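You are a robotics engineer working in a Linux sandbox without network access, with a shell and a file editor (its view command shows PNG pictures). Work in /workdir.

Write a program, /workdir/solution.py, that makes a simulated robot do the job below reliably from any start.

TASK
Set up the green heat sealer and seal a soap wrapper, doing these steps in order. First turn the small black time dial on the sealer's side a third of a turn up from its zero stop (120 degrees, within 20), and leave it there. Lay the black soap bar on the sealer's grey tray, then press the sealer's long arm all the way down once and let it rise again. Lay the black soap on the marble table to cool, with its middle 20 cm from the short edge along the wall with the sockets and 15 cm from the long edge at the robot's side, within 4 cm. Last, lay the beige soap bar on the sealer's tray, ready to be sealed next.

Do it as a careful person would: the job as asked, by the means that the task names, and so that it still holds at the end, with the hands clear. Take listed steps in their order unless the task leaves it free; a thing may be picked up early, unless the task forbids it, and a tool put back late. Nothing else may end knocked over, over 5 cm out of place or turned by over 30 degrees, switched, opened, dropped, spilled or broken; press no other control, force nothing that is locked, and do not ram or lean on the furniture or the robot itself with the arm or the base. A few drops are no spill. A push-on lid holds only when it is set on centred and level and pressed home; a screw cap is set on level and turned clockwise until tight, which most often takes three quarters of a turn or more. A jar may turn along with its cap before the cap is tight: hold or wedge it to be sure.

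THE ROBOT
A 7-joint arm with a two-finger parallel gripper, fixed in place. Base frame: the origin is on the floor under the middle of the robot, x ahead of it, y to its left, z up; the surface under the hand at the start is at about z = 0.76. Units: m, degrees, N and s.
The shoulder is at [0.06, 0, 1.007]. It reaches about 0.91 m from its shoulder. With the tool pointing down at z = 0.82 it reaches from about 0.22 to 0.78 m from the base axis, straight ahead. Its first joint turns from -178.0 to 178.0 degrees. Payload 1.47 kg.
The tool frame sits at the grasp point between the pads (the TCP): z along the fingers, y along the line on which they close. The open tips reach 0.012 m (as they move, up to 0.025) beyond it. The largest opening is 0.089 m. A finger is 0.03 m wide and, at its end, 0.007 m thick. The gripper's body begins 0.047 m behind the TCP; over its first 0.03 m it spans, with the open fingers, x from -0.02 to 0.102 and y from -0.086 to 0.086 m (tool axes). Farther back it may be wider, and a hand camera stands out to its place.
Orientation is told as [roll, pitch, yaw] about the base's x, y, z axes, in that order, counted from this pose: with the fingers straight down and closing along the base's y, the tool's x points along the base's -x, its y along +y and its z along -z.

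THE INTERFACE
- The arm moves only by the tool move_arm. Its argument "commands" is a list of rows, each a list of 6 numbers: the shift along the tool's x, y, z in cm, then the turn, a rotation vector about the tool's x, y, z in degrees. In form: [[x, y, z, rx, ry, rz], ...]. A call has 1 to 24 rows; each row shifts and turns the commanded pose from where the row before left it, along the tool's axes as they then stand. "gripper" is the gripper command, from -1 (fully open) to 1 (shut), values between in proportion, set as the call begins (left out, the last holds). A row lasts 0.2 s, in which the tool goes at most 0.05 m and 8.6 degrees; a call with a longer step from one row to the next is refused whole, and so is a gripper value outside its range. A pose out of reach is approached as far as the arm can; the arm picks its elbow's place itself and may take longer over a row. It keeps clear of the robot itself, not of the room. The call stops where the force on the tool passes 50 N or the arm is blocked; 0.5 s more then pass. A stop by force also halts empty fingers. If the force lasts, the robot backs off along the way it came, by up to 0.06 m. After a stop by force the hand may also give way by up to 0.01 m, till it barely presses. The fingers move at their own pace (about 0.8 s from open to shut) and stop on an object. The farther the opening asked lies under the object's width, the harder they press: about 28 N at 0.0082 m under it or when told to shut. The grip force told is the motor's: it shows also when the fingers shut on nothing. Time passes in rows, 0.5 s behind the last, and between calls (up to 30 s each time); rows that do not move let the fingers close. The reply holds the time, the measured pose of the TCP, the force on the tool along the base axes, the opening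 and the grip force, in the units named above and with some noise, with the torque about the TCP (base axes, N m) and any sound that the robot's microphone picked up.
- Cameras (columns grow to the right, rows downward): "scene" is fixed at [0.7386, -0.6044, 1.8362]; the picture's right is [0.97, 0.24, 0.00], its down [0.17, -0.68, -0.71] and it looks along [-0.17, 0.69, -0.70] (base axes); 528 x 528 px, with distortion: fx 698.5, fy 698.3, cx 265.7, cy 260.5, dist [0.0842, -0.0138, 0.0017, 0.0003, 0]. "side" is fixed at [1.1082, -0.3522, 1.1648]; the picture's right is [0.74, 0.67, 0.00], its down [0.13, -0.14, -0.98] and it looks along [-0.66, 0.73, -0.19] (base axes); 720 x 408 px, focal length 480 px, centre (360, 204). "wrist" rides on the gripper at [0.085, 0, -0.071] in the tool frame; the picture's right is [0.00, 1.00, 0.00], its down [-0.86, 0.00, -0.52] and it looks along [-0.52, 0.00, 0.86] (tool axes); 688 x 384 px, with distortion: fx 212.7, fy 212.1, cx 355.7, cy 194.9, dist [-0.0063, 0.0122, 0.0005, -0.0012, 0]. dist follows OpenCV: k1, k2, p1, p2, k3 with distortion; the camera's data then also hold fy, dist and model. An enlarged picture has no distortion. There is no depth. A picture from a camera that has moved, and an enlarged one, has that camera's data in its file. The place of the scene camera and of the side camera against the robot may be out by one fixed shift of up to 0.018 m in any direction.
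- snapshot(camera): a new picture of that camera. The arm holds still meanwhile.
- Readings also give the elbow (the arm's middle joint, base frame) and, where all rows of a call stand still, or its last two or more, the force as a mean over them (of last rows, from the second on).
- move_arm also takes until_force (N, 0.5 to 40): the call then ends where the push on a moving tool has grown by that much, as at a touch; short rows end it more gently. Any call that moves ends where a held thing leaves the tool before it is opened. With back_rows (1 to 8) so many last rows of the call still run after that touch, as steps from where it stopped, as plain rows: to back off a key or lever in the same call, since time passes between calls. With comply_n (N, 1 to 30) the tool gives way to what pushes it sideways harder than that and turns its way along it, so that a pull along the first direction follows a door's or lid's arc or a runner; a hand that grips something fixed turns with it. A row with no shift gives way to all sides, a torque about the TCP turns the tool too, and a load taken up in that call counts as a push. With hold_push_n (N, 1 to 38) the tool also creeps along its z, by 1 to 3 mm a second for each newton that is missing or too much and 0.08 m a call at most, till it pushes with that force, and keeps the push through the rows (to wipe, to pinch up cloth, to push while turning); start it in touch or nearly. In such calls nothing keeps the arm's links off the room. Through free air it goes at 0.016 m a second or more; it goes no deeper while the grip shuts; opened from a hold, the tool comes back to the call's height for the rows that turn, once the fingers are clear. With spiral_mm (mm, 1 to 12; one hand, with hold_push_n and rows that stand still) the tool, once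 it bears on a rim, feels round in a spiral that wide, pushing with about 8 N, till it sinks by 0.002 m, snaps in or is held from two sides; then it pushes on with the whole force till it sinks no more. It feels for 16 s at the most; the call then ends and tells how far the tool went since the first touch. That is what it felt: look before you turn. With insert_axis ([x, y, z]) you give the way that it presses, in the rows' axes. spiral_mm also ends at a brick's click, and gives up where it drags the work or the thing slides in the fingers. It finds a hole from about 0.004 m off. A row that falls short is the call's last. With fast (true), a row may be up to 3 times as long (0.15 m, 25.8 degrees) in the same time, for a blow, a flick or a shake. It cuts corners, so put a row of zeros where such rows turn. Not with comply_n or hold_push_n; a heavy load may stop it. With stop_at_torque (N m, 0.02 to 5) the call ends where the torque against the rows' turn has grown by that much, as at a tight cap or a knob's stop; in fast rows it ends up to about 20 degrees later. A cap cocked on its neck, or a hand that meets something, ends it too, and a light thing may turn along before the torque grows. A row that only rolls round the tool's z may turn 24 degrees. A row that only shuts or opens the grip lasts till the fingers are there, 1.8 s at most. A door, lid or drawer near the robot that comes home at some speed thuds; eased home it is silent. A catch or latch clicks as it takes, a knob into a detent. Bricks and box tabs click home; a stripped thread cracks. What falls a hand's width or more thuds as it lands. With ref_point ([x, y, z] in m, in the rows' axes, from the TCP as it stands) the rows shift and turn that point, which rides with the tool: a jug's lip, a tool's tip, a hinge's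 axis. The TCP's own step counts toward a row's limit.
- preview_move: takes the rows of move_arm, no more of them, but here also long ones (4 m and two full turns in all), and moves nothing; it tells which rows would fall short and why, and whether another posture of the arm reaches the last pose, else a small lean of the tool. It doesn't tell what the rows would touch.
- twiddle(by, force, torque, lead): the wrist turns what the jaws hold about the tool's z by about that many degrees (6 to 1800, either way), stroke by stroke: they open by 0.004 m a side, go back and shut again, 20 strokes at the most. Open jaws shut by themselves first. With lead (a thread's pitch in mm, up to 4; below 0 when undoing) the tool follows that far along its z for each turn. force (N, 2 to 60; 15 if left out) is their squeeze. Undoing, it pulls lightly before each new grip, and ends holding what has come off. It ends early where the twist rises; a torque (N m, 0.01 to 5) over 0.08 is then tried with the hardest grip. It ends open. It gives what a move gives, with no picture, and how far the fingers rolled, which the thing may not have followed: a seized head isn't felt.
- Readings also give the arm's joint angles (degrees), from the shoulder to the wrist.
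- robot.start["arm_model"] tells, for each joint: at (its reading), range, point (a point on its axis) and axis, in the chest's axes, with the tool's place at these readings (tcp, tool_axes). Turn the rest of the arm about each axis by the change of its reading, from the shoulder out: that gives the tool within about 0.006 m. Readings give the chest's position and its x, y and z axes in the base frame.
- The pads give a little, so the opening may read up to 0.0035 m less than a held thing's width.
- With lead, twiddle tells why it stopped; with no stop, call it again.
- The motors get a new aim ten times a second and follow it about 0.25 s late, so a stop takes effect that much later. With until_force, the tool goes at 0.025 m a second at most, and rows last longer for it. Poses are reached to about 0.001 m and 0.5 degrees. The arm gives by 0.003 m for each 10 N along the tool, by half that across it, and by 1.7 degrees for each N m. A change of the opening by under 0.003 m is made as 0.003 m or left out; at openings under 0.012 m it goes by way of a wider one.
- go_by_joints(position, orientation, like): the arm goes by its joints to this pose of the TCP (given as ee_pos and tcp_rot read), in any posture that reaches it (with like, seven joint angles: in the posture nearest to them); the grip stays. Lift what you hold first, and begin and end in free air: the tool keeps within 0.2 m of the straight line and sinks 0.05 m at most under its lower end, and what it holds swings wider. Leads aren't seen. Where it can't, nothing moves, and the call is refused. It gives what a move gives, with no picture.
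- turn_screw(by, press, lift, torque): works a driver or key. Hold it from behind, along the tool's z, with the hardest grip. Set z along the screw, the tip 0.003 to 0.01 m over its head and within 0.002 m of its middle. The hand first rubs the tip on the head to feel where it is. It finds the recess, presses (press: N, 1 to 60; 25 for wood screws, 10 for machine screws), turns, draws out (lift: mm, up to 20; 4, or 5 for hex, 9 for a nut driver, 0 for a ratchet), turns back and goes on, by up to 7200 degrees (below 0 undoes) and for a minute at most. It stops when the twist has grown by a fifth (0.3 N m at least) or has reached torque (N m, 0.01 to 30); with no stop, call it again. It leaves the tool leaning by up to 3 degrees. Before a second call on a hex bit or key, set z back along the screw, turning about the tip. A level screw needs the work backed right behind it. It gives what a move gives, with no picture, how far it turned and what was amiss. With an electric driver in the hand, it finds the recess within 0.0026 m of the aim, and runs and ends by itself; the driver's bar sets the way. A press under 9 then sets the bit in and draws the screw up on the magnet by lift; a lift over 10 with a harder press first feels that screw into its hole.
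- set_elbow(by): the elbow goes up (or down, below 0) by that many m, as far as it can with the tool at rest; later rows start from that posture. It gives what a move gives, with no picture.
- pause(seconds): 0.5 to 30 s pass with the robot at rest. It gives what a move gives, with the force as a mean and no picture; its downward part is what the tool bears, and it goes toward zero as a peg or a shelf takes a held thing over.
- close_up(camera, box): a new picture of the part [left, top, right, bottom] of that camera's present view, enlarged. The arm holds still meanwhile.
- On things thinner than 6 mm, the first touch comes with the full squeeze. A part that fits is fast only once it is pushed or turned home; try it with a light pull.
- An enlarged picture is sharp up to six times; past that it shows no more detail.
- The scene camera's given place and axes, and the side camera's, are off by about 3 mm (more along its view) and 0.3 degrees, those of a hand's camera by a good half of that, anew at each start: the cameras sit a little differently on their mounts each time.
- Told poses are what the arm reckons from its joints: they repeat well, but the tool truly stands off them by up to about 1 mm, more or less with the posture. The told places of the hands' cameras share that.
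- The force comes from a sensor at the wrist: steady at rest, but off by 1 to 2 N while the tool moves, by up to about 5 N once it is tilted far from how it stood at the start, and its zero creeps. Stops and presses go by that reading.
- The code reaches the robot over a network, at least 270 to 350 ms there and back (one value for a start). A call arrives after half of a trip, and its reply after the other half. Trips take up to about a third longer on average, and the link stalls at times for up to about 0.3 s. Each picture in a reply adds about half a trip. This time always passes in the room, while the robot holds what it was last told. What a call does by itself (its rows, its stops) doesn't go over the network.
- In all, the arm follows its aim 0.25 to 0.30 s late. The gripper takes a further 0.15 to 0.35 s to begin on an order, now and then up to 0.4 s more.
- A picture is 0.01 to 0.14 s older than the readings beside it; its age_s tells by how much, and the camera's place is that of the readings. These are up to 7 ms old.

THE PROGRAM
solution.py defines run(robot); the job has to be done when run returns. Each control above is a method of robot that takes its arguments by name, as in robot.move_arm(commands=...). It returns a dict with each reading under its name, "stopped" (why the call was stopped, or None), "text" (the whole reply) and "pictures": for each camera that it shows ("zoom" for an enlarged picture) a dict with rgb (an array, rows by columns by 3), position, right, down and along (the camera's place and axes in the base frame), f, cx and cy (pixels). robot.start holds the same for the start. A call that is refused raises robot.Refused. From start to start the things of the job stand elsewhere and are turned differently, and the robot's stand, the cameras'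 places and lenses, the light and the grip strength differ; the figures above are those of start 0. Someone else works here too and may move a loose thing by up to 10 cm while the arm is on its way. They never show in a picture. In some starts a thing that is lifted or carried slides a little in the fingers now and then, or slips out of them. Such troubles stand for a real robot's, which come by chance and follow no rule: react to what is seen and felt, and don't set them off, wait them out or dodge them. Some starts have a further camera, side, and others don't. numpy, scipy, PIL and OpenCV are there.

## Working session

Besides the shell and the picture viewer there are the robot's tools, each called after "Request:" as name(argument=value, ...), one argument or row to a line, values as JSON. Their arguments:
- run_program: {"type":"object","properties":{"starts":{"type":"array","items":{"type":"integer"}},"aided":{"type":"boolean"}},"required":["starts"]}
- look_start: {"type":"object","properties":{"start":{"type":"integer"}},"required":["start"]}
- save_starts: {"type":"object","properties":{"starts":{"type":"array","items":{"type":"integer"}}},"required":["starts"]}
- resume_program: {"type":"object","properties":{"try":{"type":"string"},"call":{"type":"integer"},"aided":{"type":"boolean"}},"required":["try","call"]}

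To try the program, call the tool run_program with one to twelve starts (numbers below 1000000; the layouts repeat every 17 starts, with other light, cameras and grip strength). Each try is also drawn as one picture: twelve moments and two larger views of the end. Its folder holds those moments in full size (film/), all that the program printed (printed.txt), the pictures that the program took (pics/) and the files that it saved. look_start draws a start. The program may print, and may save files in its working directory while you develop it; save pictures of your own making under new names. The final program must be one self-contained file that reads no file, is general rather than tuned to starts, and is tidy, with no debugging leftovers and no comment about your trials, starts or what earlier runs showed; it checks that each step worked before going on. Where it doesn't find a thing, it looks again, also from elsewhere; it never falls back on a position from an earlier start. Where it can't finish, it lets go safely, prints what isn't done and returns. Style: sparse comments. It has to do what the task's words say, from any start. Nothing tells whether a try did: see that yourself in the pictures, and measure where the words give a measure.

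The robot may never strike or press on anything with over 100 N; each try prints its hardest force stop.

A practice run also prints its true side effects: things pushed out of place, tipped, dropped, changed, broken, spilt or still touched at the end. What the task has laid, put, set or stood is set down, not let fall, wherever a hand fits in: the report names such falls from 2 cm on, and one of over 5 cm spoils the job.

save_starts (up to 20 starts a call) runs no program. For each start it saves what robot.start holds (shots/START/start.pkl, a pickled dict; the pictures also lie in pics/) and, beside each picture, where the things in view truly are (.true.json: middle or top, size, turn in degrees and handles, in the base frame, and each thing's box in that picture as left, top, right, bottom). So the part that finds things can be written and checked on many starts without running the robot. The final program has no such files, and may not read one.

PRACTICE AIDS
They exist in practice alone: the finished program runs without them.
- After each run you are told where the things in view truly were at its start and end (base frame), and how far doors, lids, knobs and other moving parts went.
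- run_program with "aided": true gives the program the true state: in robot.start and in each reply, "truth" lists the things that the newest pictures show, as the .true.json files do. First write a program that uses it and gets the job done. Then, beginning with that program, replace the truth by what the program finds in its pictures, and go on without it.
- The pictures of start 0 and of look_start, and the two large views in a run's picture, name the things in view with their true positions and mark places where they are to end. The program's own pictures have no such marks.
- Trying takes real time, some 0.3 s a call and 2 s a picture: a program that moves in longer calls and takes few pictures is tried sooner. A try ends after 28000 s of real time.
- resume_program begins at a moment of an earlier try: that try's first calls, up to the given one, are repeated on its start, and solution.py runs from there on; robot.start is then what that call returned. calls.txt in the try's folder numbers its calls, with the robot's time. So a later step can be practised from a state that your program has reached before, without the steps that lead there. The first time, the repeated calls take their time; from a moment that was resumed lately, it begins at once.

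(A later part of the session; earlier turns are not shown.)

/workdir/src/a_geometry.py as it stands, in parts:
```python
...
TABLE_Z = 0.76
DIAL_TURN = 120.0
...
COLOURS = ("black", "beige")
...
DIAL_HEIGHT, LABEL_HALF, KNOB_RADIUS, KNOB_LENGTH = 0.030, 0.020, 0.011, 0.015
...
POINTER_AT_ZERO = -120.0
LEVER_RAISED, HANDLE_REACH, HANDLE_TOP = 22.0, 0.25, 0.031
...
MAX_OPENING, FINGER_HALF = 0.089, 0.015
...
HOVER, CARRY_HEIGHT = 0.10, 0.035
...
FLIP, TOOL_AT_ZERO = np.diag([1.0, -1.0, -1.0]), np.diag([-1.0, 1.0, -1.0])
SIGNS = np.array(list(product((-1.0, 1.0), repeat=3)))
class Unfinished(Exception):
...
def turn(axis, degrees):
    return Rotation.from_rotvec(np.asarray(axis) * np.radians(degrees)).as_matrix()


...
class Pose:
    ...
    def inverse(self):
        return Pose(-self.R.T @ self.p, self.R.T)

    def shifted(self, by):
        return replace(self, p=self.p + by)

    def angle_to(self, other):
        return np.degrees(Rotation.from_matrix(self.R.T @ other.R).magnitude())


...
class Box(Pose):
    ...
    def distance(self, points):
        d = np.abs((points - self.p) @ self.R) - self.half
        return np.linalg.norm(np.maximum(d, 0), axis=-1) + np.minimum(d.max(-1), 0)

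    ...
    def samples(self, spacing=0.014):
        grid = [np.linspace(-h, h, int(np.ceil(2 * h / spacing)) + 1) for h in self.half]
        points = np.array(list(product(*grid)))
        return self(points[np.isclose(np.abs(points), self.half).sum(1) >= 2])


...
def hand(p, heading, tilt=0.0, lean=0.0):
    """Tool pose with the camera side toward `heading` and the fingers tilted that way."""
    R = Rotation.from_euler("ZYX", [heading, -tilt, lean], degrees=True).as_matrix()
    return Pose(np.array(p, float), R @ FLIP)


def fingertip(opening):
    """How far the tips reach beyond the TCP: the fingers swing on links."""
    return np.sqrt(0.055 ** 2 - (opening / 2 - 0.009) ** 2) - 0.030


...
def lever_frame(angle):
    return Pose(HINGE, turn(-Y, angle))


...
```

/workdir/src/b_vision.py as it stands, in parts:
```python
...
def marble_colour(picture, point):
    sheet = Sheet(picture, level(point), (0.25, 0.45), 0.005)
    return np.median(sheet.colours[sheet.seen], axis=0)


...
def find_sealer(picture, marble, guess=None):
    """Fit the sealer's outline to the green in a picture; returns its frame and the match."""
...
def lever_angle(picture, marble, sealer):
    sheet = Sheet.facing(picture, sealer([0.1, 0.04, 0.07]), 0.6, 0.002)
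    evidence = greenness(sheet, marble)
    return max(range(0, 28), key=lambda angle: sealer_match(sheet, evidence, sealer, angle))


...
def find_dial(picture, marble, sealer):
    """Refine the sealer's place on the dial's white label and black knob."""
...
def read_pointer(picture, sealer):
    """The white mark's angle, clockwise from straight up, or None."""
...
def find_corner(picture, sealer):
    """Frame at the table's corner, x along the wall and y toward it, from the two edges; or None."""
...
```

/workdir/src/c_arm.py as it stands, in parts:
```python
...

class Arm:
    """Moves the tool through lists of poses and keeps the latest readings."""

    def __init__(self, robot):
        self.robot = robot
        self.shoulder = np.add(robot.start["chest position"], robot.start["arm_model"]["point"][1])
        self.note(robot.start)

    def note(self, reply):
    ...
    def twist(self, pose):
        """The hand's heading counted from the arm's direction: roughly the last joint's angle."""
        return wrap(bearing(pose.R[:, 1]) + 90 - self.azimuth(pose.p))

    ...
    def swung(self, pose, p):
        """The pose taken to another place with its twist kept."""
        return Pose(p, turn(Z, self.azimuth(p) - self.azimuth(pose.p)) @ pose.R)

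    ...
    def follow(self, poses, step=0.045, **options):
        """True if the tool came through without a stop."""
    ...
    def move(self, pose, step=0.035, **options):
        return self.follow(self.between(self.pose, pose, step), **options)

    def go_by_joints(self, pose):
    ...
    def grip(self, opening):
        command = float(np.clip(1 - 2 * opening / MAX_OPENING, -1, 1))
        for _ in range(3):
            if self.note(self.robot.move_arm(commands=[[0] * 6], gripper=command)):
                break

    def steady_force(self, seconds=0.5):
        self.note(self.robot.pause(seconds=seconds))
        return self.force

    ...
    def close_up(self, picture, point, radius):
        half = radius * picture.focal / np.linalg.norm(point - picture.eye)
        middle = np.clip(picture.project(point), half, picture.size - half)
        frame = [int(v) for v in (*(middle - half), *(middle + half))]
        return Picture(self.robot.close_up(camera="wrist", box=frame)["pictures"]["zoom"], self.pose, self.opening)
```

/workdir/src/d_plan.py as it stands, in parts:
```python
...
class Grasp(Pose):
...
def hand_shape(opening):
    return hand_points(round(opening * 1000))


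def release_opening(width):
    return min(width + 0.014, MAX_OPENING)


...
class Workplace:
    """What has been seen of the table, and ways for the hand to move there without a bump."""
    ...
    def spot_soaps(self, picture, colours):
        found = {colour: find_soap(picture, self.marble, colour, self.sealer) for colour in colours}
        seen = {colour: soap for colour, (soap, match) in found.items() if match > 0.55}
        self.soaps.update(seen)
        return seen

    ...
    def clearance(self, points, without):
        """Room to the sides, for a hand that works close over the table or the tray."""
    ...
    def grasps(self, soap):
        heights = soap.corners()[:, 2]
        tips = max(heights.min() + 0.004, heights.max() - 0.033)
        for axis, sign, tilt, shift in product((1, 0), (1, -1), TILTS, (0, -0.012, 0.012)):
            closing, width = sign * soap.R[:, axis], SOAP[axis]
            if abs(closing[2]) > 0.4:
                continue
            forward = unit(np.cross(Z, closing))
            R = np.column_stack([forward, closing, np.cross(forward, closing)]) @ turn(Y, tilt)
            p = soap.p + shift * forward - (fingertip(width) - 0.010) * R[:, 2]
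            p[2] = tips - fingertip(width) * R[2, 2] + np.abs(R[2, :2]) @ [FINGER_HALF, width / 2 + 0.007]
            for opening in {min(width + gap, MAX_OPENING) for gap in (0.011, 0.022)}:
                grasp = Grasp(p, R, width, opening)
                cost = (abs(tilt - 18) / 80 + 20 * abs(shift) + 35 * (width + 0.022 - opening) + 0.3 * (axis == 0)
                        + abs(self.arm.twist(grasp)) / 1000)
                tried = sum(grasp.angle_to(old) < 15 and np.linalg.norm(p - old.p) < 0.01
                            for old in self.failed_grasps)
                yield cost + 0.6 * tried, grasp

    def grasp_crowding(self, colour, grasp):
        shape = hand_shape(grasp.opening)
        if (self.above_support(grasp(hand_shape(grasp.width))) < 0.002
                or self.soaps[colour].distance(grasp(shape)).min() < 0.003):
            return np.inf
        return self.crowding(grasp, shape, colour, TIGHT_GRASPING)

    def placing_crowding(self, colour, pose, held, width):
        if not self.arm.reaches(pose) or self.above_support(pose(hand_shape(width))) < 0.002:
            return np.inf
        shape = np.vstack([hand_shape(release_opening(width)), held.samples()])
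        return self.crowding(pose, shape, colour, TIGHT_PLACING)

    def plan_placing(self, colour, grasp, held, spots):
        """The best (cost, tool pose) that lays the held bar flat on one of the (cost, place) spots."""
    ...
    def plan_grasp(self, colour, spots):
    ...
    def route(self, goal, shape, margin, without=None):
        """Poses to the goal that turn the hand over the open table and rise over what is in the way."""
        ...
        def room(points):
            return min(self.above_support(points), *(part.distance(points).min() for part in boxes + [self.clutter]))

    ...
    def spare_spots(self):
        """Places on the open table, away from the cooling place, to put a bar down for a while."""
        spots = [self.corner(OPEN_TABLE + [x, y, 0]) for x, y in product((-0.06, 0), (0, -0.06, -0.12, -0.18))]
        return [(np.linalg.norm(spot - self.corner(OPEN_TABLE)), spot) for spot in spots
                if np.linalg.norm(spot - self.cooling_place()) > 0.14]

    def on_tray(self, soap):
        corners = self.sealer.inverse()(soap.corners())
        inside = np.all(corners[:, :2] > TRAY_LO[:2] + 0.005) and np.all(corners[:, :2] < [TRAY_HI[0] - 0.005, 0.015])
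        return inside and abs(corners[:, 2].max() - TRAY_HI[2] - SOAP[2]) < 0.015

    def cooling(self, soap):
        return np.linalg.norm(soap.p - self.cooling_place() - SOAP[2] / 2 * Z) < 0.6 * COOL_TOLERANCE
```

```bash
cd /workdir && python - <<'EOF'
s=open('src/d_plan.py').read()
a=s.index('            for opening in {min('); b=s.index('                tried = sum(')
s=s[:a]+'''            for opening in sorted({min(width + gap, MAX_OPENING) for gap in (0.011, 0.016, 0.022)}):
                grasp = Grasp(p, R, width, opening)
                cost = (((tilt - 18) / 40) ** 2 + ((width + 0.022 - opening) / 0.02) ** 2 + 25 * abs(shift)
                        + 0.3 * (axis == 0) + abs(self.arm.twist(grasp)) / 1000)
'''+s[b:]
open('src/d_plan.py','w').write(s)
EOF
cat > src/e_job.py <<'EOF'


# --------------------------------------------------------------------- job

SURVEY_VIEWS = [hand([0.47, 0.03, 1.20], 0, 15), hand([0.55, 0.03, 1.22], 10, 28),
                hand([0.42, -0.12, 1.22], -20, 12), hand([0.42, 0.05, 1.12], 25, 15)]
DIAL_SWING = (-30.0, 10.0)  # the tray is in the hand's way beyond this
DIAL_OPENING = 0.034


def line(start, end, step):
    count = int(np.linalg.norm(end.p - start.p) / step) + 1
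    return [end.shifted((start.p - end.p) * k / count) for k in range(count - 1, -1, -1)]


def carried_along(grasp, before, after):
    """The grasp moved as the bar's estimate has; the bar's two ends are alike."""
    spin = min((after.R @ np.diag(s) @ before.R.T for s in SIGNS if s.prod() > 0), key=lambda R: -np.trace(R))
    return replace(grasp, p=after.p + spin @ (grasp.p - before.p), R=spin @ grasp.R)


def other(colour):
    return COLOURS[1 - COLOURS.index(colour)]


class Job:
    def __init__(self, robot):
        self.arm = Arm(robot)
        self.work = None
        self.held_width = None

    # Looking

    def survey(self):
        arm = self.arm
        arm.move(arm.swung(arm.pose, SURVEY_VIEWS[0].p), gripper=-1)
        for view in SURVEY_VIEWS:
            arm.go_by_joints(view)
            picture = arm.picture()
            marble = marble_colour(picture, [0.42, 0.03, TABLE_Z])
            sealer, match = find_sealer(picture, marble)
            corner = find_corner(picture, sealer) if match > 0.65 else None
            if corner:
                self.work = Workplace(arm, picture, marble, sealer, corner)
                return
        raise Unfinished("the sealer and the table's corner can't be seen")

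    def travel(self, goal, opening=MAX_OPENING):
        for _ in range(2):
            shape = np.vstack([hand_shape(self.arm.opening), hand_shape(opening)])
            if self.arm.follow(self.work.route(goal, shape, 0.03), gripper=grip_command(opening)):
                return
        raise Unfinished("the arm can't get to where it has to be")

    def look(self, *colours):
        return self.work.spot_soaps(self.arm.picture(), colours or COLOURS)

    def sealer_views(self):
        return [self.work.sealer @ hand(*view) for view in
                (([-0.02, -0.13, 0.36], 0, 32), ([0.0, -0.14, 0.27], -90, -15), ([-0.12, -0.20, 0.42], 10, 30))]

    def inspect_sealer(self):
        """Find the whole sealer afresh; returns the bars in sight and the lever's angle."""
        work = self.work
        for view in self.sealer_views():
            self.travel(view)
            picture = self.arm.picture()
            for guess in (work.sealer, None):
                sealer, match = find_sealer(picture, work.marble, guess)
                if match > 0.65:
                    if np.linalg.norm(sealer.p - work.sealer.p) > 0.012 or sealer.angle_to(work.sealer) > 1.5:
                        work.sealer = sealer
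                    return work.spot_soaps(picture, COLOURS), lever_angle(picture, work.marble, sealer)
        raise Unfinished("the sealer with its arm up can't be seen")

    def locate(self, colour):
        """Search for a bar from one view after another."""
        table_views = [self.work.corner @ hand(*view) for view in
                       (([0.25, -0.38, 0.42], 0, 15), ([0.22, -0.22, 0.28], 0, 10), ([0.28, -0.62, 0.34], -20, 15))]
        for view in table_views[:1] + self.sealer_views()[:2] + table_views[1:]:
            self.travel(view)
            if colour in self.look():
                return self.work.soaps[colour]
        raise Unfinished(f"the {colour} soap can't be found")

    def rise(self, opening):
        """Open the fingers and go straight up as far as there is room."""
        self.arm.grip(opening)
        self.held_width = None
        self.arm.move(self.arm.pose.shifted(CARRY_HEIGHT * Z), step=0.012)
        points, height = self.arm.pose(hand_shape(opening)), 0.0
        while height < HOVER - CARRY_HEIGHT and self.work.clearance(points + (height + 0.013) * Z, None) > 0.003:
            height += 0.013
        self.arm.move(self.arm.pose.shifted(height * Z))

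    # The dial

    def dial_pose(self, swing, back=0.0, standoff=0.003):
        """Fingers either side of the knob, slanting so that the hand's body clears the housing."""
        corner = np.array([-FINGER_HALF, 0, fingertip(2 * KNOB_RADIUS) + back])
        fingers = hand([0, -standoff, -0.002], -90, -25) @ Pose(-corner, np.eye(3))
        return self.work.sealer @ Pose(np.zeros(3), turn(Y, swing)) @ fingers

    def dial_arc(self, first, last, degrees):
        return [self.dial_pose(a) for a in np.linspace(first, last, int(abs(last - first) / degrees) + 2)[1:]]

    def read_dial(self, back):
        """Look at the dial from close by; returns its turn from the zero stop, or None."""
        work = self.work
        self.arm.move(self.dial_pose(0, back), gripper=grip_command(DIAL_OPENING + 0.012))
        picture = self.arm.picture()
        work.spot_soaps(picture, COLOURS)
        zoom = self.arm.close_up(picture, work.sealer.p, 0.05)
        sealer, match = find_dial(zoom, work.marble, work.sealer)
        if match < 0.55 or np.linalg.norm(sealer.p - work.sealer.p) > 0.025:
            return None
        # A picture tells distance less well than direction, so the table's height has half a say.
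        work.sealer = sealer.shifted((work.corner.p[2] + DIAL_HEIGHT - sealer.p[2]) / 2 * Z)
        pointer = read_pointer(zoom, sealer)
        return None if pointer is None else pointer - POINTER_AT_ZERO

    def feel_for_label(self, swing):
        """Touch the housing beside the knob with the fingertips to learn just how far away it is."""
        arm, work = self.arm, self.work
        start = self.dial_pose(swing, standoff=0.009)
        arm.move(self.dial_pose(swing, 0.04, 0.009), gripper=grip_command(DIAL_OPENING))
        if not arm.move(start, step=0.004, until_force=6):
            return False
        if arm.follow(line(arm.pose, self.dial_pose(swing, standoff=-0.006), 0.0007), until_force=2.5):
            return False
        inward = work.sealer.R[:, 1]
        work.sealer = work.sealer.shifted(inward * (inward @ (arm.pose.p - self.dial_pose(swing, standoff=0).p)))
        return arm.move(self.dial_pose(swing))

    def turn_dial(self, by):
        arm = self.arm
        strokes = int(abs(by) / (np.ptp(DIAL_SWING) + 2)) + 1
        first, last = sorted((DIAL_SWING[1] - abs(by) / strokes, DIAL_SWING[1]), reverse=by < 0)
        going = self.feel_for_label(first)
        for stroke in range(strokes):
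            if not going or (stroke and not arm.follow(self.dial_arc(last, first, 7))):
                break
            arm.grip(2 * KNOB_RADIUS - 0.004)
            going = (abs(arm.opening - 2 * KNOB_RADIUS) < 0.003
                     and arm.follow(self.dial_arc(first, last, 4), until_force=20))
            arm.grip(DIAL_OPENING)
        arm.move(arm.pose @ Pose(-0.04 * Z, np.eye(3)), step=0.01)

    def bars_at_dial(self):
        points = np.vstack([self.dial_pose(swing, back, 0.006)(hand_shape(DIAL_OPENING))
                            for swing in DIAL_SWING for back in (0, 0.03)])
        return [colour for colour, soap in self.work.soaps.items() if soap.distance(points).min() < 0.008]

    def set_dial(self):
        for _ in range(4):
            self.inspect_sealer()
            self.travel(self.dial_pose(0, 0.12), DIAL_OPENING + 0.012)
            if self.read_dial(0.12) is None:
                continue
            for _ in range(3):
                setting = None if self.bars_at_dial() else self.read_dial(0.045)
                if setting is None:
                    break
                if abs(setting - DIAL_TURN) < 7:
                    self.arm.move(self.dial_pose(0, 0.12))
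                    return
                self.turn_dial(DIAL_TURN - setting)
            self.arm.move(self.dial_pose(0, 0.12))
            for colour in self.bars_at_dial():
                self.put_aside(colour)
        raise Unfinished("the dial doesn't come to its setting")

    # The soap

    def holding(self):
        return self.held_width is not None and abs(self.arm.opening - self.held_width) < 0.006

    def pick(self, colour, grasp):
        """Close in on the bar, checking at each stage that it is still there; the final grasp or None."""
        arm, work = self.arm, self.work
        self.travel(grasp.shifted(HOVER * Z), grasp.opening)
        for stage in (grasp_height for grasp_height in (CARRY_HEIGHT, 0.0, None)):
            before = work.soaps[colour]
            if colour not in self.look():
                del work.soaps[colour]
                return None
            moved = carried_along(grasp, before, work.soaps[colour])
            slack = 0.012 if stage is not None else 0.006
            if np.linalg.norm(moved.p - grasp.p) > slack or moved.angle_to(grasp) > 8:
                return None
            if stage is None:
                break
            grasp = moved
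            if work.grasp_crowding(colour, grasp) == np.inf:
                return None
            if stage:
                arrived = arm.move(grasp.shifted(stage * Z), step=0.015)
            else:
                arrived = arm.move(grasp.shifted(CARRY_HEIGHT * Z)) and arm.move(grasp, step=0.003, until_force=5)
            if not arrived:
                work.failed_grasps.append(grasp)
                return None
        arm.grip(0.0)
        self.held_width = grasp.width
        if not self.holding():
            work.failed_grasps.append(grasp)
            return None
        return grasp

    def carry(self, colour, goal, shape):
        for _ in range(3):
            arrived = self.arm.follow(self.work.route(goal, shape, 0.018, colour))
            if arrived or not self.holding():
                return self.holding()
        raise Unfinished(f"the arm can't carry the {colour} soap to its place")

    def lower(self, pose):
        """Go down until the bar rests on something; returns how far above the pose that was."""
        arm, near = self.arm, pose.shifted(0.015 * Z)
        free = arm.steady_force()[2]
        for _ in range(3):
            way = line(arm.pose, near, 0.003) if arm.pose.p[2] > near.p[2] else [arm.pose]
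            touched = not arm.follow(way + line(way[-1], pose.shifted(-0.008 * Z), 0.0012), until_force=4)
            if not touched or not self.holding() or arm.steady_force()[2] - free > 1.5:
                break
        return arm.pose.p[2] - pose.p[2]

    def lay(self, colour, grasp, spots):
        """Carry the gripped bar to a spot and set it down; False if it left the fingers on the way."""
        arm, work = self.arm, self.work
        held = grasp.inverse() @ work.soaps.pop(colour)
        shape = np.vstack([hand_shape(grasp.width), held.samples()])
        arm.move(arm.pose.shifted(CARRY_HEIGHT * Z), step=0.008)
        for choice in (spots, spots, work.spare_spots(), work.spare_spots()):
            _, pose = work.plan_placing(colour, grasp, held, choice)
            if pose is None:
                continue
            if not (self.holding() and self.carry(colour, pose.shifted(CARRY_HEIGHT * Z), shape)):
                return False
            self.look(other(colour))
            if work.placing_crowding(colour, pose, held, grasp.width) == np.inf:
                continue
            if self.lower(pose) < 0.019 or not self.holding():
                return self.holding()
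            arm.move(pose.shifted(CARRY_HEIGHT * Z), step=0.008)
        raise Unfinished(f"there is no free place for the {colour} soap")

    def transfer(self, colour, grasp, spots):
        """One go at moving a bar; returns where it is then seen to lie if it was properly set down."""
        taken = self.pick(colour, grasp)
        laid = taken is not None and self.lay(colour, taken, spots)
        if self.held_width or self.arm.pose.p[2] < grasp.p[2] + HOVER / 2:
            self.rise(release_opening(grasp.width) if taken else grasp.opening)
            if colour not in self.look():
                self.locate(colour)
        return self.work.soaps[colour] if laid else None

    def plan(self, colour, spots):
        if colour not in self.work.soaps:
            self.locate(colour)
        return self.work.plan_grasp(colour, spots)

    def put_aside(self, colour):
        for _ in range(6):
            spots = self.work.spare_spots()
            grasp = self.plan(colour, spots)
            if grasp is None:
                break
            if self.transfer(colour, grasp, spots):
                return
        raise Unfinished(f"the {colour} soap can't be taken up")

    def bring(self, colour, spots, in_place):
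        soaps = self.work.soaps
        for _ in range(12):
            grasp = self.plan(colour, spots())
            if grasp is None:
                places = [spots()[0][1], soaps[colour].p]
                neighbour = soaps.get(other(colour))
                in_the_way = neighbour is not None and neighbour.distance(np.array(places)).min() < 0.075
                self.put_aside(other(colour) if in_the_way else colour)
                continue
            soap = self.transfer(colour, grasp, spots())
            if soap and in_place(soap):
                return
        raise Unfinished(f"the {colour} soap doesn't get to its place")

    def load(self, colour):
        self.bring(colour, self.work.tray_spots, self.work.on_tray)

    def cool(self):
        self.bring("black", self.work.cooling_spots, self.work.cooling)

    # The lever

    def press_pose(self, angle, above=0.0):
        """The edge of the shut fingertips on the lever's handle."""
        handle = lever_frame(angle)([HANDLE_REACH, 0, HANDLE_TOP + above])
        return self.work.sealer @ hand(handle, 15, 40) @ Pose(np.array([FINGER_HALF, 0, -fingertip(0)]), np.eye(3))

    def touch_handle(self):
        """With the black soap seen on the tray, bring the fingertips down onto the handle."""
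        arm, work = self.arm, self.work
        for _ in range(4):
            seen, _ = self.inspect_sealer()
            if not work.on_tray(seen.get("black") or self.locate("black")):
                self.load("black")
                continue
            self.travel(self.press_pose(LEVER_RAISED, 0.04), 0.0)
            arm.move(self.press_pose(LEVER_RAISED, 0.015), step=0.01)
            free = arm.steady_force()[2]
            arm.move(self.press_pose(LEVER_RAISED - 3), step=0.002, until_force=2)
            if arm.steady_force()[2] - free > 1.2 and work.on_tray(self.look().get("black", work.soaps["black"])):
                return
            arm.move(self.press_pose(LEVER_RAISED, 0.04), step=0.01)
        raise Unfinished("the sealer's handle can't be felt")

    def seal(self):
        arm = self.arm
        self.touch_handle()
        arm.follow([self.press_pose(a) for a in np.arange(LEVER_RAISED - 3, 2.9, -1)], until_force=15)
        arm.follow([self.press_pose(a) for a in np.arange(2.75, -2.6, -0.25)], until_force=9)
        arm.steady_force(2.0)
        short = arm.pose.p[2] - self.press_pose(0).p[2]
        rising = [self.press_pose(a) for a in np.arange(1, LEVER_RAISED + 1, 1.5)]
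        arm.follow([pose for pose in rising if pose.p[2] > arm.pose.p[2]] + [self.press_pose(LEVER_RAISED, 0.04)],
                   step=0.015)
        if short > 0.004:
            raise Unfinished("the sealer's arm doesn't go all the way down")
        if self.inspect_sealer()[1] < LEVER_RAISED - 6:
            raise Unfinished("the sealer's arm hasn't risen again")

    # The end

    def check_result(self):
        work = self.work
        for _ in range(3):
            if not work.cooling(self.locate("black")):
                self.cool()
            elif not work.on_tray(self.inspect_sealer()[0].get("beige") or self.locate("beige")):
                self.load("beige")
            else:
                return
        raise Unfinished("the soaps don't stay in their places")

    def let_go(self):
        arm = self.arm
        if self.holding():
            arm.move(arm.pose.shifted(-0.15 * Z), step=0.002, until_force=4)
        if self.held_width:
            self.rise(release_opening(self.held_width))


def run(robot):
    job = Job(robot)
    steps = [("find the sealer and the table", job.survey),
             ("set the dial", job.set_dial),
             ("lay the black soap on the tray", lambda: job.load("black")),
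             ("press the sealer's arm", job.seal),
             ("lay the black soap out to cool", job.cool),
             ("lay the beige soap on the tray", lambda: job.load("beige")),
             ("check that both soaps are in place", job.check_result)]
    for number, (_, step) in enumerate(steps):
        try:
            step()
        except (Unfinished, robot.Refused) as trouble:
            job.let_go()
            print(f"Stopped: {trouble}. Not done: {'; '.join(name for name, _ in steps[number:])}.")
            return
    print("Done: the dial is set, the black soap is sealed and cooling, the beige soap is on the tray.")
EOF
python - <<'EOF'
s=open('/workdir/src/c_arm.py').read()
s=s.replace('''class Arm:''','''def grip_command(opening):
    return float(np.clip(1 - 2 * opening / MAX_OPENING, -1, 1))


class Arm:''')
s=s.replace('''        command = float(np.clip(1 - 2 * opening / MAX_OPENING, -1, 1))
''','').replace("gripper=command","gripper=grip_command(opening)")
open('/workdir/src/c_arm.py','w').write(s)
s=open('/workdir/src/e_job.py').read()
s=s.replace("(grasp_height for grasp_height in (CARRY_HEIGHT, 0.0, None))","(CARRY_HEIGHT, 0.0, None)")
open('/workdir/src/e_job.py','w').write(s)
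EOF
cat > dev/hooks.py <<'EOF'


# ---- development hooks
import pickle as _pk, traceback as _tb
np.set_printoptions(precision=4, suppress=True, linewidth=220)
_LOG = open('dev.log', 'w'); _PICS = []; _ST = {'depth': 0, 'truth': [], 'n': 0}
def _log(*a): print('  ' * _ST['depth'] + ' '.join(str(x) for x in a), file=_LOG, flush=True)
def _d(v):
    if isinstance(v, Pose):
        h, t, l = Rotation.from_matrix(v.R @ (FLIP if v.R[2, 2] < 0 and not isinstance(v, Box) else np.eye(3))).as_euler('ZYX', degrees=True)
        return '<%s h%.1f t%.1f l%.1f%s>' % (v.p, h, -t, l, ' w%.3f o%.3f' % (v.width, v.opening) if isinstance(v, Grasp) else '')
    if isinstance(v, dict): return '{' + ', '.join(k + ':' + _d(x) for k, x in v.items()) + '}'
    if isinstance(v, tuple): return '(' + ', '.join(_d(x) for x in v) + ')'
    if isinstance(v, (float, np.floating)): return '%.4f' % v
    if isinstance(v, (str, bool, np.bool_, int, type(None))): return str(v)
    return '.'
def _trace(owner, name, quiet=False):
    f = owner[name] if isinstance(owner, dict) else getattr(owner, name)
    def g(*a, **k):
        args = ' '.join(s for s in map(_d, a) if s != '.')
        if not quiet: _log('>', name, args)
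        _ST['depth'] += 1
        try: r = f(*a, **k)
        finally: _ST['depth'] -= 1
        if quiet or r is not None: _log('<', name, [x for x in a if isinstance(x, str)] or '', _d(r))
        return r
    owner.__setitem__(name, g) if isinstance(owner, dict) else setattr(owner, name, g)
for _n in [n for n in vars(Job) if not n.startswith('_') and n not in ('dial_pose', 'dial_arc', 'press_pose', 'holding', 'sealer_views', 'bars_at_dial', 'look', 'plan')]: _trace(Job, _n)
for _n in ('find_sealer', 'find_dial', 'find_corner', 'find_soap', 'read_pointer', 'lever_angle'): _trace(globals(), _n, True)
_trace(Workplace, 'plan_grasp', True)
class _Proxy:
    def __init__(s, r): s._r = r; s.start = r.start; s.Refused = r.Refused; s.last = r.start
    def __getattr__(s, name):
        def call(**k):
            k = _inject(s, name, k)
            o = getattr(s._r, name)(**k); _ST['n'] += 1
            if 'ee_pos' in o:
                s.last = o
                _log('#%d' % _ST['n'], name[:5], len(k.get('commands', [])), {a: round(b, 2) for a, b in k.items() if a in ('gripper', 'until_force')} or '', 't', o['t'], o['ee_pos'], 'F', o.get('mean force', o['ft_force']), 'w', o['grip_width'], 'q', [round(q) for q in o['joint angles']], o.get('heard', ''), (o['stopped'] or '')[:110])
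            else:
                tr = [(t['name'][:11], t.get('now', t.get('centre')), *([t['yaw'], t['tilt']] if 'yaw' in t else [])) for t in o.get('truth', []) if t['name'] in ('soap bar', 'sealer time dial', 'sealer arm')]
                _log('#%d' % _ST['n'], name, tr)
                _PICS.append((name, o.get('truth'), np.array(s.last['ee_pos']), Rotation.from_euler('xyz', s.last['tcp_rot'], degrees=True).as_matrix() @ TOOL_AT_ZERO, s.last['grip_width']))
            return o
        return call
def _inject(proxy, name, k): return k
_run = run
def run(robot):
    try: _run(_Proxy(robot))
    except Exception: _log(_tb.format_exc()); print(_tb.format_exc()[-600:])
    _pk.dump(_PICS, open('log.pkl', 'wb'))
EOF
cat > build.sh <<'EOF'
#!/bin/sh
cd /workdir && cat src/a_geometry.py > solution.py && printf '\n' >> solution.py && cat src/[b-e]_*.py "$@" >> solution.py && python -m py_compile solution.py && wc -l solution.py
EOF
chmod +x build.sh; ./build.sh dev/hooks.py; python -m pyflakes solution.py 2>&1 | head
```

```text
1217 solution.py
python3.13: No module named pyflakes
```

Request:
run_program(
  starts=[0],
  aided=true,
)

```text
start 0: the program ran to its end; ended at 190 s after 87 calls; force stops 0; side effects: none; picture: runs/006_start0/film.png
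truly, at the start (base frame, m): sealer time dial middle [0.62, 0.292, 0.79], turned to 0.0 degrees (shut 0.0, open 240.0); soap bar middle [0.475, 0.087, 0.772], turned 175.0 degrees; sealer tray top [0.755, 0.271, 0.818], turned 0.0 degrees; sealer arm middle [0.743, 0.34, 0.912], turned to 22.0 degrees (shut 22.0, open 0.0); marble table top [0.8, -0.515, 0.76], turned -90.0 degrees; soap bar middle [0.466, 0.238, 0.772], turned 113.0 degrees; heat sealer plug middle [0.515, 0.458, 0.93], turned 0.0 degrees
truly, at the end (base frame, m): sealer time dial middle [0.62, 0.292, 0.79], turned to 122.7 degrees (shut 0.0, open 240.0); soap bar middle [0.749, 0.237, 0.83], turned -150.0 degrees; sealer tray top [0.755, 0.271, 0.818], turned 0.0 degrees; sealer arm middle [0.743, 0.34, 0.912], turned to 22.0 degrees (shut 22.0, open 0.0); soap bar middle [0.466, 0.238, 0.772], turned 113.0 degrees; heat sealer middle [0.725, 0.262, 0.81], turned 0.0 degrees; label printer plug middle [0.99, 0.458, 0.93], turned 0.0 degrees; heat sealer plug middle [0.515, 0.458, 0.93], turned 0.0 degrees; label printer cord middle [1.015, 0.427, 0.8]; heat sealer cord middle [0.523, 0.422, 0.804]; printer power key middle [1.11, 0.23, 0.862], slid to -0.0 (shut 0.0, open 0.002); zip pouch middle [0.715, 0.075, 0.776], turned -86.0 degrees; printer lid middle [1.16, 0.327, 0.865], turned to -0.0 degrees (shut 0.0, open 100.0); parcel scale middle [0.95, 0.06, 0.769], turned -90.0 degrees; parcel scale tare button middle [0.864, 0.005, 0.779], slid to -0.0 (shut 0.0, open 0.002); label printer middle [1.16, 0.267, 0.81], turned 0.0 degrees
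truly, parts that move: sealer time dial turns from 0 (shut) to 240 (open) degrees: 0 at the start, 0 to 122.7 on the way, 122.7 at the end; sealer arm turns from 22 (shut) to 0 (open) degrees: 22 at the start, 22 to 22 on the way, 22 at the end; parcel scale tare button slides from 0 (shut) to 2 (open) mm: -0 at the start, -0 to -0 on the way, -0 at the end; printer lid turns from 0 (shut) to 100 (open) degrees: -0 at the start, -0 to -0 on the way, -0 at the end; printer power key slides from 0 (shut) to 2 (open) mm: -0 at the start, -0 to -0 on the way, -0 at the end
Stopped: the sealer's handle can't be felt. Not done: press the sealer's arm; lay the black soap out to cool; lay the beige soap on the tray; check that both soaps are in place.
```

```bash
cd /workdir && wc -l src/* && cut -c1-230 runs/006_start0/dev.log | head -150
```

```text
  160 src/a_geometry.py
  356 src/b_vision.py
   94 src/c_arm.py
  185 src/d_plan.py
  370 src/e_job.py
 1165 total
> survey 
  #1 move_ 8 {'gripper': -1} t 2.7 [0.4706, 0.0303, 1.1996] F [0.0, 0.0, 0.0] w 0.0888 q [27, -8, -20, 86, -3, 102, -137]  
  #2 go_by 0  t 6.5 [0.4698, 0.0296, 1.1999] F [0.1, -0.2, -0.1] w 0.0888 q [6, -21, -1, 104, -2, 82, 5]  
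  #3 snapshot [('sealer time', 0.0), ('soap bar', [0.475, 0.087, 0.772], 175.0, 0), ('sealer arm', 22.0), ('soap bar', [0.466, 0.238, 0.772], 113.0, 0)]
  < find_sealer  (<[0.6226 0.3005 0.79  ] h-0.6 t-0.0 l0.0>, 0.9180)
  < find_corner  <[0.2174 0.4483 0.76  ] h0.7 t-0.0 l0.0>
  < find_soap ['black'] (<[0.4794 0.0904 0.772 ] h-4.5 t-0.0 l0.0>, 0.8365)
  < find_soap ['beige'] (<[0.4701 0.2414 0.772 ] h113.3 t-0.0 l0.0>, 0.8358)
> set_dial 
  > inspect_sealer 
    > travel <[0.6014 0.1707 1.15  ] h-0.6 t32.0 l0.0>
      #4 move_ 15 {'gripper': -1.0} t 11.6 [0.6011, 0.1709, 1.1485] F [0.3, -0.1, -0.1] w 0.0888 q [6, -5, 15, 104, -12, 51, 26]  
    #5 snapshot [('sealer time', 0.0), ('soap bar', [0.475, 0.087, 0.772], 175.0, 0), ('sealer arm', 22.0), ('soap bar', [0.466, 0.238, 0.772], 113.0, 0)]
    < find_sealer  (<[0.6244 0.3008 0.79  ] h0.1 t-0.0 l0.0>, 0.9071)
    < find_soap ['black'] (<[0.4807 0.091  0.772 ] h-4.3 t-0.0 l0.0>, 0.7805)
    < find_soap ['beige'] (<[0.4707 0.2405 0.772 ] h114.0 t-0.0 l0.0>, 0.8040)
    < lever_angle  22
  < inspect_sealer  ({black:<[0.4807 0.091  0.772 ] h-4.3 t-0.0 l0.0>, beige:<[0.4707 0.2405 0.772 ] h114.0 t-0.0 l0.0>}, 22)
  > travel <[0.6219 0.2227 0.913 ] h-90.6 t-25.0 l0.0> 0.0460
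    #6 move_ 24 {'gripper': -0.03} t 18.1 [0.4905, 0.1706, 0.9138] F [0.0, -0.1, 0.0] w 0.046 q [-5, 2, 19, 126, 21, 54, 80]  
    #7 move_ 9 {'gripper': -0.03} t 20.8 [0.6218, 0.2225, 0.9131] F [0.2, -0.1, -0.4] w 0.046 q [-3, 25, 20, 98, 20, 52, 94]  
  > read_dial 0.1200
    #8 move_ 1 {'gripper': -0.03} t 21.8 [0.6216, 0.2224, 0.9133] F [0.1, 0.0, -0.1] w 0.046 q [-3, 25, 20, 98, 20, 52, 94]  
    #9 snapshot [('sealer time', 0.0), ('soap bar', [0.475, 0.087, 0.772], 175.0, 0), ('sealer arm', 22.0), ('soap bar', [0.466, 0.238, 0.772], 113.0, 0)]
    < find_soap ['black'] (None, 0.0000)
    < find_soap ['beige'] (<[0.4697 0.2363 0.772 ] h114.9 t-0.0 l0.0>, 0.7651)
    #10 close_up [('sealer time', 0.0), ('soap bar', [0.475, 0.087, 0.772], 175.0, 0), ('sealer arm', 22.0), ('soap bar', [0.466, 0.238, 0.772], 113.0, 0)]
    < find_dial  (<[0.6213 0.3005 0.7872] h-0.6 t-0.0 l0.0>, 0.8849)
    < read_pointer  -120.4046
  < read_dial  -0.4046
  > read_dial 0.0450
    #11 move_ 3 {'gripper': -0.03} t 24.6 [0.6206, 0.2547, 0.8439] F [0.5, 0.0, -0.1] w 0.046 q [1, 32, 20, 100, 20, 43, 94]  
    #12 snapshot [('sealer time', 0.0), ('soap bar', [0.475, 0.087, 0.772], 175.0, 0), ('sealer arm', 22.0), ('soap bar', [0.466, 0.238, 0.772], 113.0, 0)]
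    < find_soap ['black'] (None, 0.0000)
    < find_soap ['beige'] (<[0.4681 0.2358 0.7706] h115.8 t-0.0 l0.0>, 0.5056)
    #13 close_up [('sealer time', 0.0), ('soap bar', [0.475, 0.087, 0.772], 175.0, 0), ('sealer arm', 22.0), ('soap bar', [0.466, 0.238, 0.772], 113.0, 0)]
    < find_dial  (<[0.621  0.3    0.7874] h-0.6 t-0.0 l0.0>, 0.8920)
    < read_pointer  -120.4931
  < read_dial  -0.4931
  > turn_dial 120.4931
    > feel_for_label -30.1644
      #14 move_ 6 {'gripper': 0.24} t 28.1 [0.5955, 0.2495, 0.8323] F [0.2, 0.3, -0.3] w 0.034 q [-13, 28, 42, 128, 33, -8, 69]  
      #15 move_ 11 {'until_force': 6} t 31.1 [0.6134, 0.2679, 0.8022] F [0.3, 0.2, -0.1] w 0.034 q [-6, 35, 36, 122, 32, -10, 69]  
      #16 move_ 21 {'until_force': 2.5} t 35.2 [0.6133, 0.2755, 0.8019] F [0.1, -0.6, 0.2] w 0.034 q [-4, 36, 36, 122, 33, -11, 69]  stopped in row 16: the force on the tool changed by as much as was asked; the commanded pose now 
      #17 move_ 1  t 36.3 [0.6137, 0.2729, 0.8005] F [0.3, 0.3, -0.1] w 0.034 q [-5, 36, 36, 122, 32, -11, 69]  
    < feel_for_label  True
    #18 move_ 1 {'gripper': 0.6} t 37.9 [0.6138, 0.2727, 0.8004] F [0.29, 0.03, -0.03] w 0.022 q [-5, 36, 36, 122, 32, -11, 69]  
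    #19 move_ 11 {'until_force': 20} t 40.9 [0.6223, 0.2725, 0.8024] F [-2.0, -1.1, -0.1] w 0.022 q [9, 43, 12, 87, 23, 54, 96]  
    #20 move_ 1 {'gripper': 0.24} t 42.4 [0.6226, 0.2724, 0.8038] F [-0.94, -0.46, -0.86] w 0.0336 q [9, 42, 12, 87, 24, 54, 96]  
    #21 move_ 6  t 44.6 [0.6129, 0.2726, 0.8008] F [-0.3, -0.4, -0.6] w 0.0336 q [-4, 36, 36, 121, 37, -10, 64]  
    #22 move_ 1 {'gripper': 0.6} t 46.8 [0.6137, 0.2725, 0.8015] F [0.25, -0.21, 0.85] w 0.022 q [-5, 36, 36, 121, 37, -10, 64]  
    #23 move_ 11 {'until_force': 20} t 50.0 [0.6224, 0.2721, 0.8027] F [-2.5, -1.1, 2.2] w 0.022 q [11, 42, 9, 87, 26, 55, 95]  
    #24 move_ 1 {'gripper': 0.24} t 51.4 [0.6233, 0.2726, 0.8025] F [-0.91, -0.48, 0.69] w 0.0336 q [11, 43, 9, 86, 26, 55, 95]  
    #25 move_ 6  t 53.5 [0.6122, 0.2723, 0.8012] F [0.0, 0.1, -0.3] w 0.0336 q [-4, 36, 37, 121, 43, -11, 59]  
    #26 move_ 1 {'gripper': 0.6} t 55.6 [0.6134, 0.2723, 0.8013] F [0.47, -0.97, 0.2] w 0.022 q [-4, 36, 37, 121, 43, -11, 59]  
    #27 move_ 11 {'until_force': 20} t 58.6 [0.6222, 0.2721, 0.8026] F [-0.9, -3.6, 1.0] w 0.022 q [12, 42, 7, 87, 28, 56, 94]  
    #28 move_ 1 {'gripper': 0.24} t 60.1 [0.6223, 0.273, 0.8024] F [-0.07, -1.57, 0.25] w 0.034 q [12, 42, 7, 87, 28, 56, 94]  
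    #29 move_ 4  t 61.8 [0.6281, 0.2557, 0.8382] F [-0.3, -0.3, 0.0] w 0.034 q [11, 39, 6, 86, 27, 60, 94]  
  > read_dial 0.0450
    #30 move_ 2 {'gripper': -0.03} t 63.6 [0.6211, 0.2529, 0.8436] F [0.0, -0.2, -0.1] w 0.046 q [12, 31, 7, 99, 29, 46, 88]  
    #31 snapshot [('sealer time', 122.7), ('soap bar', [0.475, 0.087, 0.772], 175.0, 0), ('sealer arm', 22.0), ('soap bar', [0.466, 0.238, 0.772], 113.0, 0)]
    < find_soap ['black'] (None, 0.0000)
    < find_soap ['beige'] (<[0.4694 0.2367 0.7707] h116.2 t-0.0 l0.0>, 0.5715)
    #32 close_up [('sealer time', 122.7), ('soap bar', [0.475, 0.087, 0.772], 175.0, 0), ('sealer arm', 22.0), ('soap bar', [0.466, 0.238, 0.772], 113.0, 0)]
    < find_dial  (<[0.621  0.3003 0.7875] h-0.6 t-0.0 l0.0>, 0.8917)
    < read_pointer  2.7532
  < read_dial  122.7532
  #33 move_ 3  t 66.6 [0.6206, 0.2224, 0.9122] F [0.7, 0.1, 0.0] w 0.046 q [10, 24, 5, 98, 28, 54, 90]  
> load black
  > bring black
    < plan_grasp ['black'] <[0.4755 0.0914 0.7902] h-4.3 t26.0 l0.0 w0.055 o0.077>
    > transfer black <[0.4755 0.0914 0.7902] h-4.3 t26.0 l0.0 w0.055 o0.077>
      > pick black <[0.4755 0.0914 0.7902] h-4.3 t26.0 l0.0 w0.055 o0.077>
        > travel <[0.4755 0.0914 0.8902] h-4.3 t26.0 l0.0 w0.055 o0.077> 0.0770
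          #34 move_ 24 {'gripper': -0.73} t 72.8 [0.4802, 0.1179, 0.8903] F [0.1, -0.1, -0.2] w 0.0768 q [10, -12, 5, 153, -26, 15, 40]  
          #35 move_ 2 {'gripper': -0.73} t 74.0 [0.4749, 0.0917, 0.8905] F [0.2, 0.1, -0.1] w 0.0768 q [8, -14, 4, 155, -26, 15, 40]  
        #36 snapshot [('sealer time', 122.7), ('soap bar', [0.475, 0.087, 0.772], 175.0, 0), ('sealer arm', 22.0), ('soap bar', [0.466, 0.238, 0.772], 113.0, 0)]
        < find_soap ['black'] (<[0.4782 0.0885 0.7707] h-4.6 t-0.0 l0.0>, 0.7839)
        < find_soap ['beige'] (<[0.4686 0.2395 0.7707] h113.4 t-0.0 l0.0>, 0.8370)
        #37 move_ 5  t 76.7 [0.4732, 0.0891, 0.8239] F [0.3, 0.0, -0.1] w 0.0768 q [-5, -1, 11, 153, -61, 5, 70]  
        #38 snapshot [('sealer time', 122.7), ('soap bar', [0.475, 0.087, 0.772], 175.0, 0), ('sealer arm', 22.0), ('soap bar', [0.466, 0.238, 0.772], 113.0, 0)]
        < find_soap ['black'] (<[0.4778 0.0877 0.7707] h-5.2 t-0.0 l0.0>, 0.8032)
        < find_soap ['beige'] (<[0.4685 0.2384 0.7707] h114.0 t-0.0 l0.0>, 0.8259)
        #39 move_ 1  t 78.4 [0.4721, 0.088, 0.824] F [0.2, 0.0, 0.0] w 0.0768 q [-5, -1, 11, 153, -61, 5, 71]  
        #40 move_ 12 {'until_force': 5} t 81.7 [0.4744, 0.0884, 0.7894] F [0.3, -0.1, 0.0] w 0.0768 q [-5, 8, 9, 147, -90, 5, 98]  
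        #41 snapshot [('sealer time', 122.7), ('soap bar', [0.475, 0.087, 0.772], 175.0, 0), ('sealer arm', 22.0), ('soap bar', [0.466, 0.238, 0.772], 113.0, 0)]
        < find_soap ['black'] (<[0.4779 0.0873 0.7707] h-4.8 t-0.0 l0.0>, 0.7457)
        < find_soap ['beige'] (None, 0.0000)
        #42 move_ 1 {'gripper': 1.0} t 84.8 [0.4739, 0.0883, 0.7893] F [-0.02, -0.1, 0.3] w 0.0548 q [-5, 8, 9, 147, -90, 5, 98]  
      < pick ['black'] <[0.4727 0.0882 0.7889] h-5.2 t26.0 l0.0 w0.055 o0.077>
      > lay black <[0.4727 0.0882 0.7889] h-5.2 t26.0 l0.0 w0.055 o0.077>
        #43 move_ 5  t 86.7 [0.4736, 0.0878, 0.8243] F [0.1, -0.2, -1.2] w 0.0548 q [-5, -1, 11, 153, -61, 5, 71]  
        > carry black <[0.7476 0.2368 0.8819] h29.7 t26.0 l0.0>
          #44 move_ 19  t 91.4 [0.7484, 0.2369, 0.881] F [-0.1, -0.2, -1.0] w 0.0548 q [-4, 44, 29, 84, -24, 33, 1]  
        < carry ['black'] True
        #45 snapshot [('sealer time', 122.7), ('soap bar', [0.75, 0.238, 0.862], -150.0, 2), ('sealer arm', 22.0), ('soap bar', [0.466, 0.238, 0.772], 113.0, 0)]
        < find_soap ['beige'] (None, 0.0000)
        > lower <[0.7476 0.2368 0.8469] h29.7 t26.0 l0.0>
          #46 pause 0  t 93.3 [0.7481, 0.2367, 0.881] F [-0.16, -0.15, -1.0] w 0.0548 q [-4, 43, 29, 84, -24, 33, 1]  
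          #47 move_ 24 {'until_force': 4} t 98.5 [0.7479, 0.2364, 0.8505] F [0.2, -0.1, 0.7] w 0.0548 q [-3, 46, 27, 85, -24, 28, 2]  stopped in row 22: the force on the tool changed by as much as was asked; the commanded pose now
          #48 pause 0  t 99.8 [0.7479, 0.2364, 0.8505] F [0.06, -0.32, 0.46] w 0.0548 q [-3, 46, 27, 85, -24, 28, 2]  
          #49 move_ 11 {'until_force': 4} t 101.8 [0.7481, 0.2367, 0.8501] F [0.2, -0.1, 0.9] w 0.0548 q [-3, 46, 27, 84, -24, 30, 2]  stopped in row 6: the force on the tool changed by as much as was asked; the commanded pose now
          #50 pause 0  t 103.1 [0.7481, 0.2367, 0.8501] F [0.11, -0.26, 0.55] w 0.0548 q [-3, 46, 27, 84, -24, 30, 2]  
        < lower  0.0032
      < lay ['black'] True
      > rise 0.0690
        #51 move_ 1 {'gripper': -0.55} t 104.8 [0.7479, 0.2367, 0.85] F [0.03, -0.21, 0.12] w 0.0692 q [-3, 46, 27, 85, -25, 29, 2]  
        #52 move_ 3  t 106.2 [0.748, 0.2359, 0.8846] F [-0.2, -0.1, -0.2] w 0.0692 q [-4, 43, 28, 84, -23, 33, 1]  
        #53 move_ 2  t 107.6 [0.7482, 0.2364, 0.9503] F [0.3, -0.3, 0.2] w 0.0692 q [-4, 39, 30, 80, -20, 40, -1]  
      #54 snapshot [('sealer time', 122.7), ('soap bar', [0.749, 0.237, 0.83], -150.0, 0), ('sealer arm', 22.0), ('soap bar', [0.466, 0.238, 0.772], 113.0, 0)]
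      < find_soap ['black'] (<[0.7505 0.2389 0.8287] h29.0 t-0.0 l0.0>, 0.7669)
      < find_soap ['beige'] (None, 0.0000)
    < transfer ['black'] <[0.7505 0.2389 0.8287] h29.0 t-0.0 l0.0>
> seal 
  > touch_handle 
    > inspect_sealer 
      > travel <[0.5997 0.1705 1.1487] h-0.6 t32.0 l0.0>
        #55 move_ 24 {'gripper': -1.0} t 114.1 [0.6001, 0.1704, 1.1495] F [0.3, 0.1, 0.1] w 0.0888 q [-59, -18, 70, 104, 12, 51, 11]  
        #56 move_ 1 {'gripper': -1.0} t 115.1 [0.6, 0.1698, 1.1491] F [0.31, -0.03, 0.15] w 0.0888 q [-59, -18, 70, 104, 12, 51, 10]  
      #57 snapshot [('sealer time', 122.7), ('soap bar', [0.749, 0.237, 0.83], -150.0, 0), ('sealer arm', 22.0), ('soap bar', [0.466, 0.238, 0.772], 113.0, 0)]
      < find_sealer  (<[0.6245 0.3017 0.7887] h-0.0 t-0.0 l0.0>, 0.9084)
      < find_soap ['black'] (<[0.7528 0.2393 0.8287] h28.1 t-0.0 l0.0>, 0.8000)
      < find_soap ['beige'] (<[0.4697 0.2405 0.7707] h113.9 t-0.0 l0.0>, 0.8190)
      < lever_angle  22
    < inspect_sealer  ({black:<[0.7528 0.2393 0.8287] h28.1 t-0.0 l0.0>, beige:<[0.4697 0.2405 0.7707] h113.9 t-0.0 l0.0>}, 22)
    > travel <[0.7876 0.3376 1.0314] h14.4 t40.0 l0.0> 0.0000
      #58 move_ 22 {'gripper': 1.0} t 121.4 [0.7882, 0.3378, 1.0301] F [0.3, -0.3, 0.3] w 0.0 q [-129, -51, 136, 60, 35, 41, -3]  
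    #59 move_ 3  t 122.9 [0.7966, 0.3377, 1.0097] F [-0.4, -0.6, 0.0] w 0.0 q [-130, -53, 136, 60, 36, 38, -4]  
    #60 pause 0  t 124.1 [0.7963, 0.3382, 1.0092] F [0.05, -0.02, 0.21] w 0.0 q [-130, -53, 137, 60, 36, 38, -4]  
    #61 move_ 15 {'until_force': 2} t 126.9 [0.8034, 0.3374, 0.9967] F [-0.8, -0.3, 1.2] w 0.0 q [-132, -55, 137, 58, 37, 38, -4]  stopped in row 10: the force on the tool changed by as much as was asked; the commanded pose now li
    #62 pause 0  t 128.2 [0.8034, 0.3374, 0.9968] F [-0.45, -0.39, 0.89] w 0.0 q [-132, -55, 137, 58, 37, 38, -4]  
    #63 move_ 4  t 129.9 [0.7881, 0.3369, 1.032] F [0.0, -0.1, 0.0] w 0.0 q [-129, -51, 134, 60, 36, 41, -3]  
    > inspect_sealer 
      > travel <[0.5997 0.1705 1.1487] h-0.6 t32.0 l0.0>
        #64 move_ 22 {'gripper': -1.0} t 135.2 [0.5997, 0.1704, 1.1474] F [0.2, -0.2, 0.1] w 0.0888 q [-56, -17, 68, 105, 10, 50, 12]  
      #65 snapshot [('sealer time', 122.7), ('soap bar', [0.749, 0.237, 0.83], -150.0, 0), ('sealer arm', 22.0), ('soap bar', [0.466, 0.238, 0.772], 113.0, 0)]
      < find_sealer  (<[0.6231 0.3015 0.7887] h0.1 t-0.0 l0.0>, 0.9091)
      < find_soap ['black'] (<[0.7527 0.2394 0.8287] h27.9 t-0.0 l0.0>, 0.7959)
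      < find_soap ['beige'] (<[0.47   0.2408 0.7707] h113.9 t-0.0 l0.0>, 0.8181)
      < lever_angle  22
    < inspect_sealer  ({black:<[0.7527 0.2394 0.8287] h27.9 t-0.0 l0.0>, beige:<[0.47   0.2408 0.7707] h113.9 t-0.0 l0.0>}, 22)
    > travel <[0.7876 0.3376 1.0314] h14.4 t40.0 l0.0> 0.0000
      #66 move_ 22 {'gripper': 1.0} t 141.4 [0.7868, 0.3375, 1.0308] F [0.2, 0.0, 0.1] w 0.0 q [-130, -50, 136, 61, 34, 41, -2]  
    #67 move_ 3  t 142.8 [0.7967, 0.338, 1.0087] F [-0.1, -0.2, -0.1] w 0.0 q [-131, -53, 137, 60, 36, 38, -3]  
    #68 pause 0  t 144.2 [0.7966, 0.3378, 1.0085] F [0.17, -0.14, -0.17] w 0.0 q [-131, -53, 137, 60, 36, 38, -3]  
    #69 move_ 15 {'until_force': 2} t 146.8 [0.8028, 0.3376, 0.9967] F [0.0, 0.1, 0.7] w 0.0 q [-132, -54, 138, 59, 36, 38, -3]  stopped in row 9: the force on the tool changed by as much as was asked; the commanded pose now lies 
    #70 pause 0  t 148.1 [0.8028, 0.3375, 0.9967] F [-0.01, 0.25, 0.59] w 0.0 q [-132, -54, 138, 59, 36, 38, -3]  
    #71 move_ 4  t 149.7 [0.7877, 0.338, 1.0316] F [0.1, 0.0, 0.0] w 0.0 q [-129, -50, 135, 61, 35, 40, -3]  
    > inspect_sealer 
      > travel <[0.5997 0.1705 1.1487] h-0.6 t32.0 l0.0>
```

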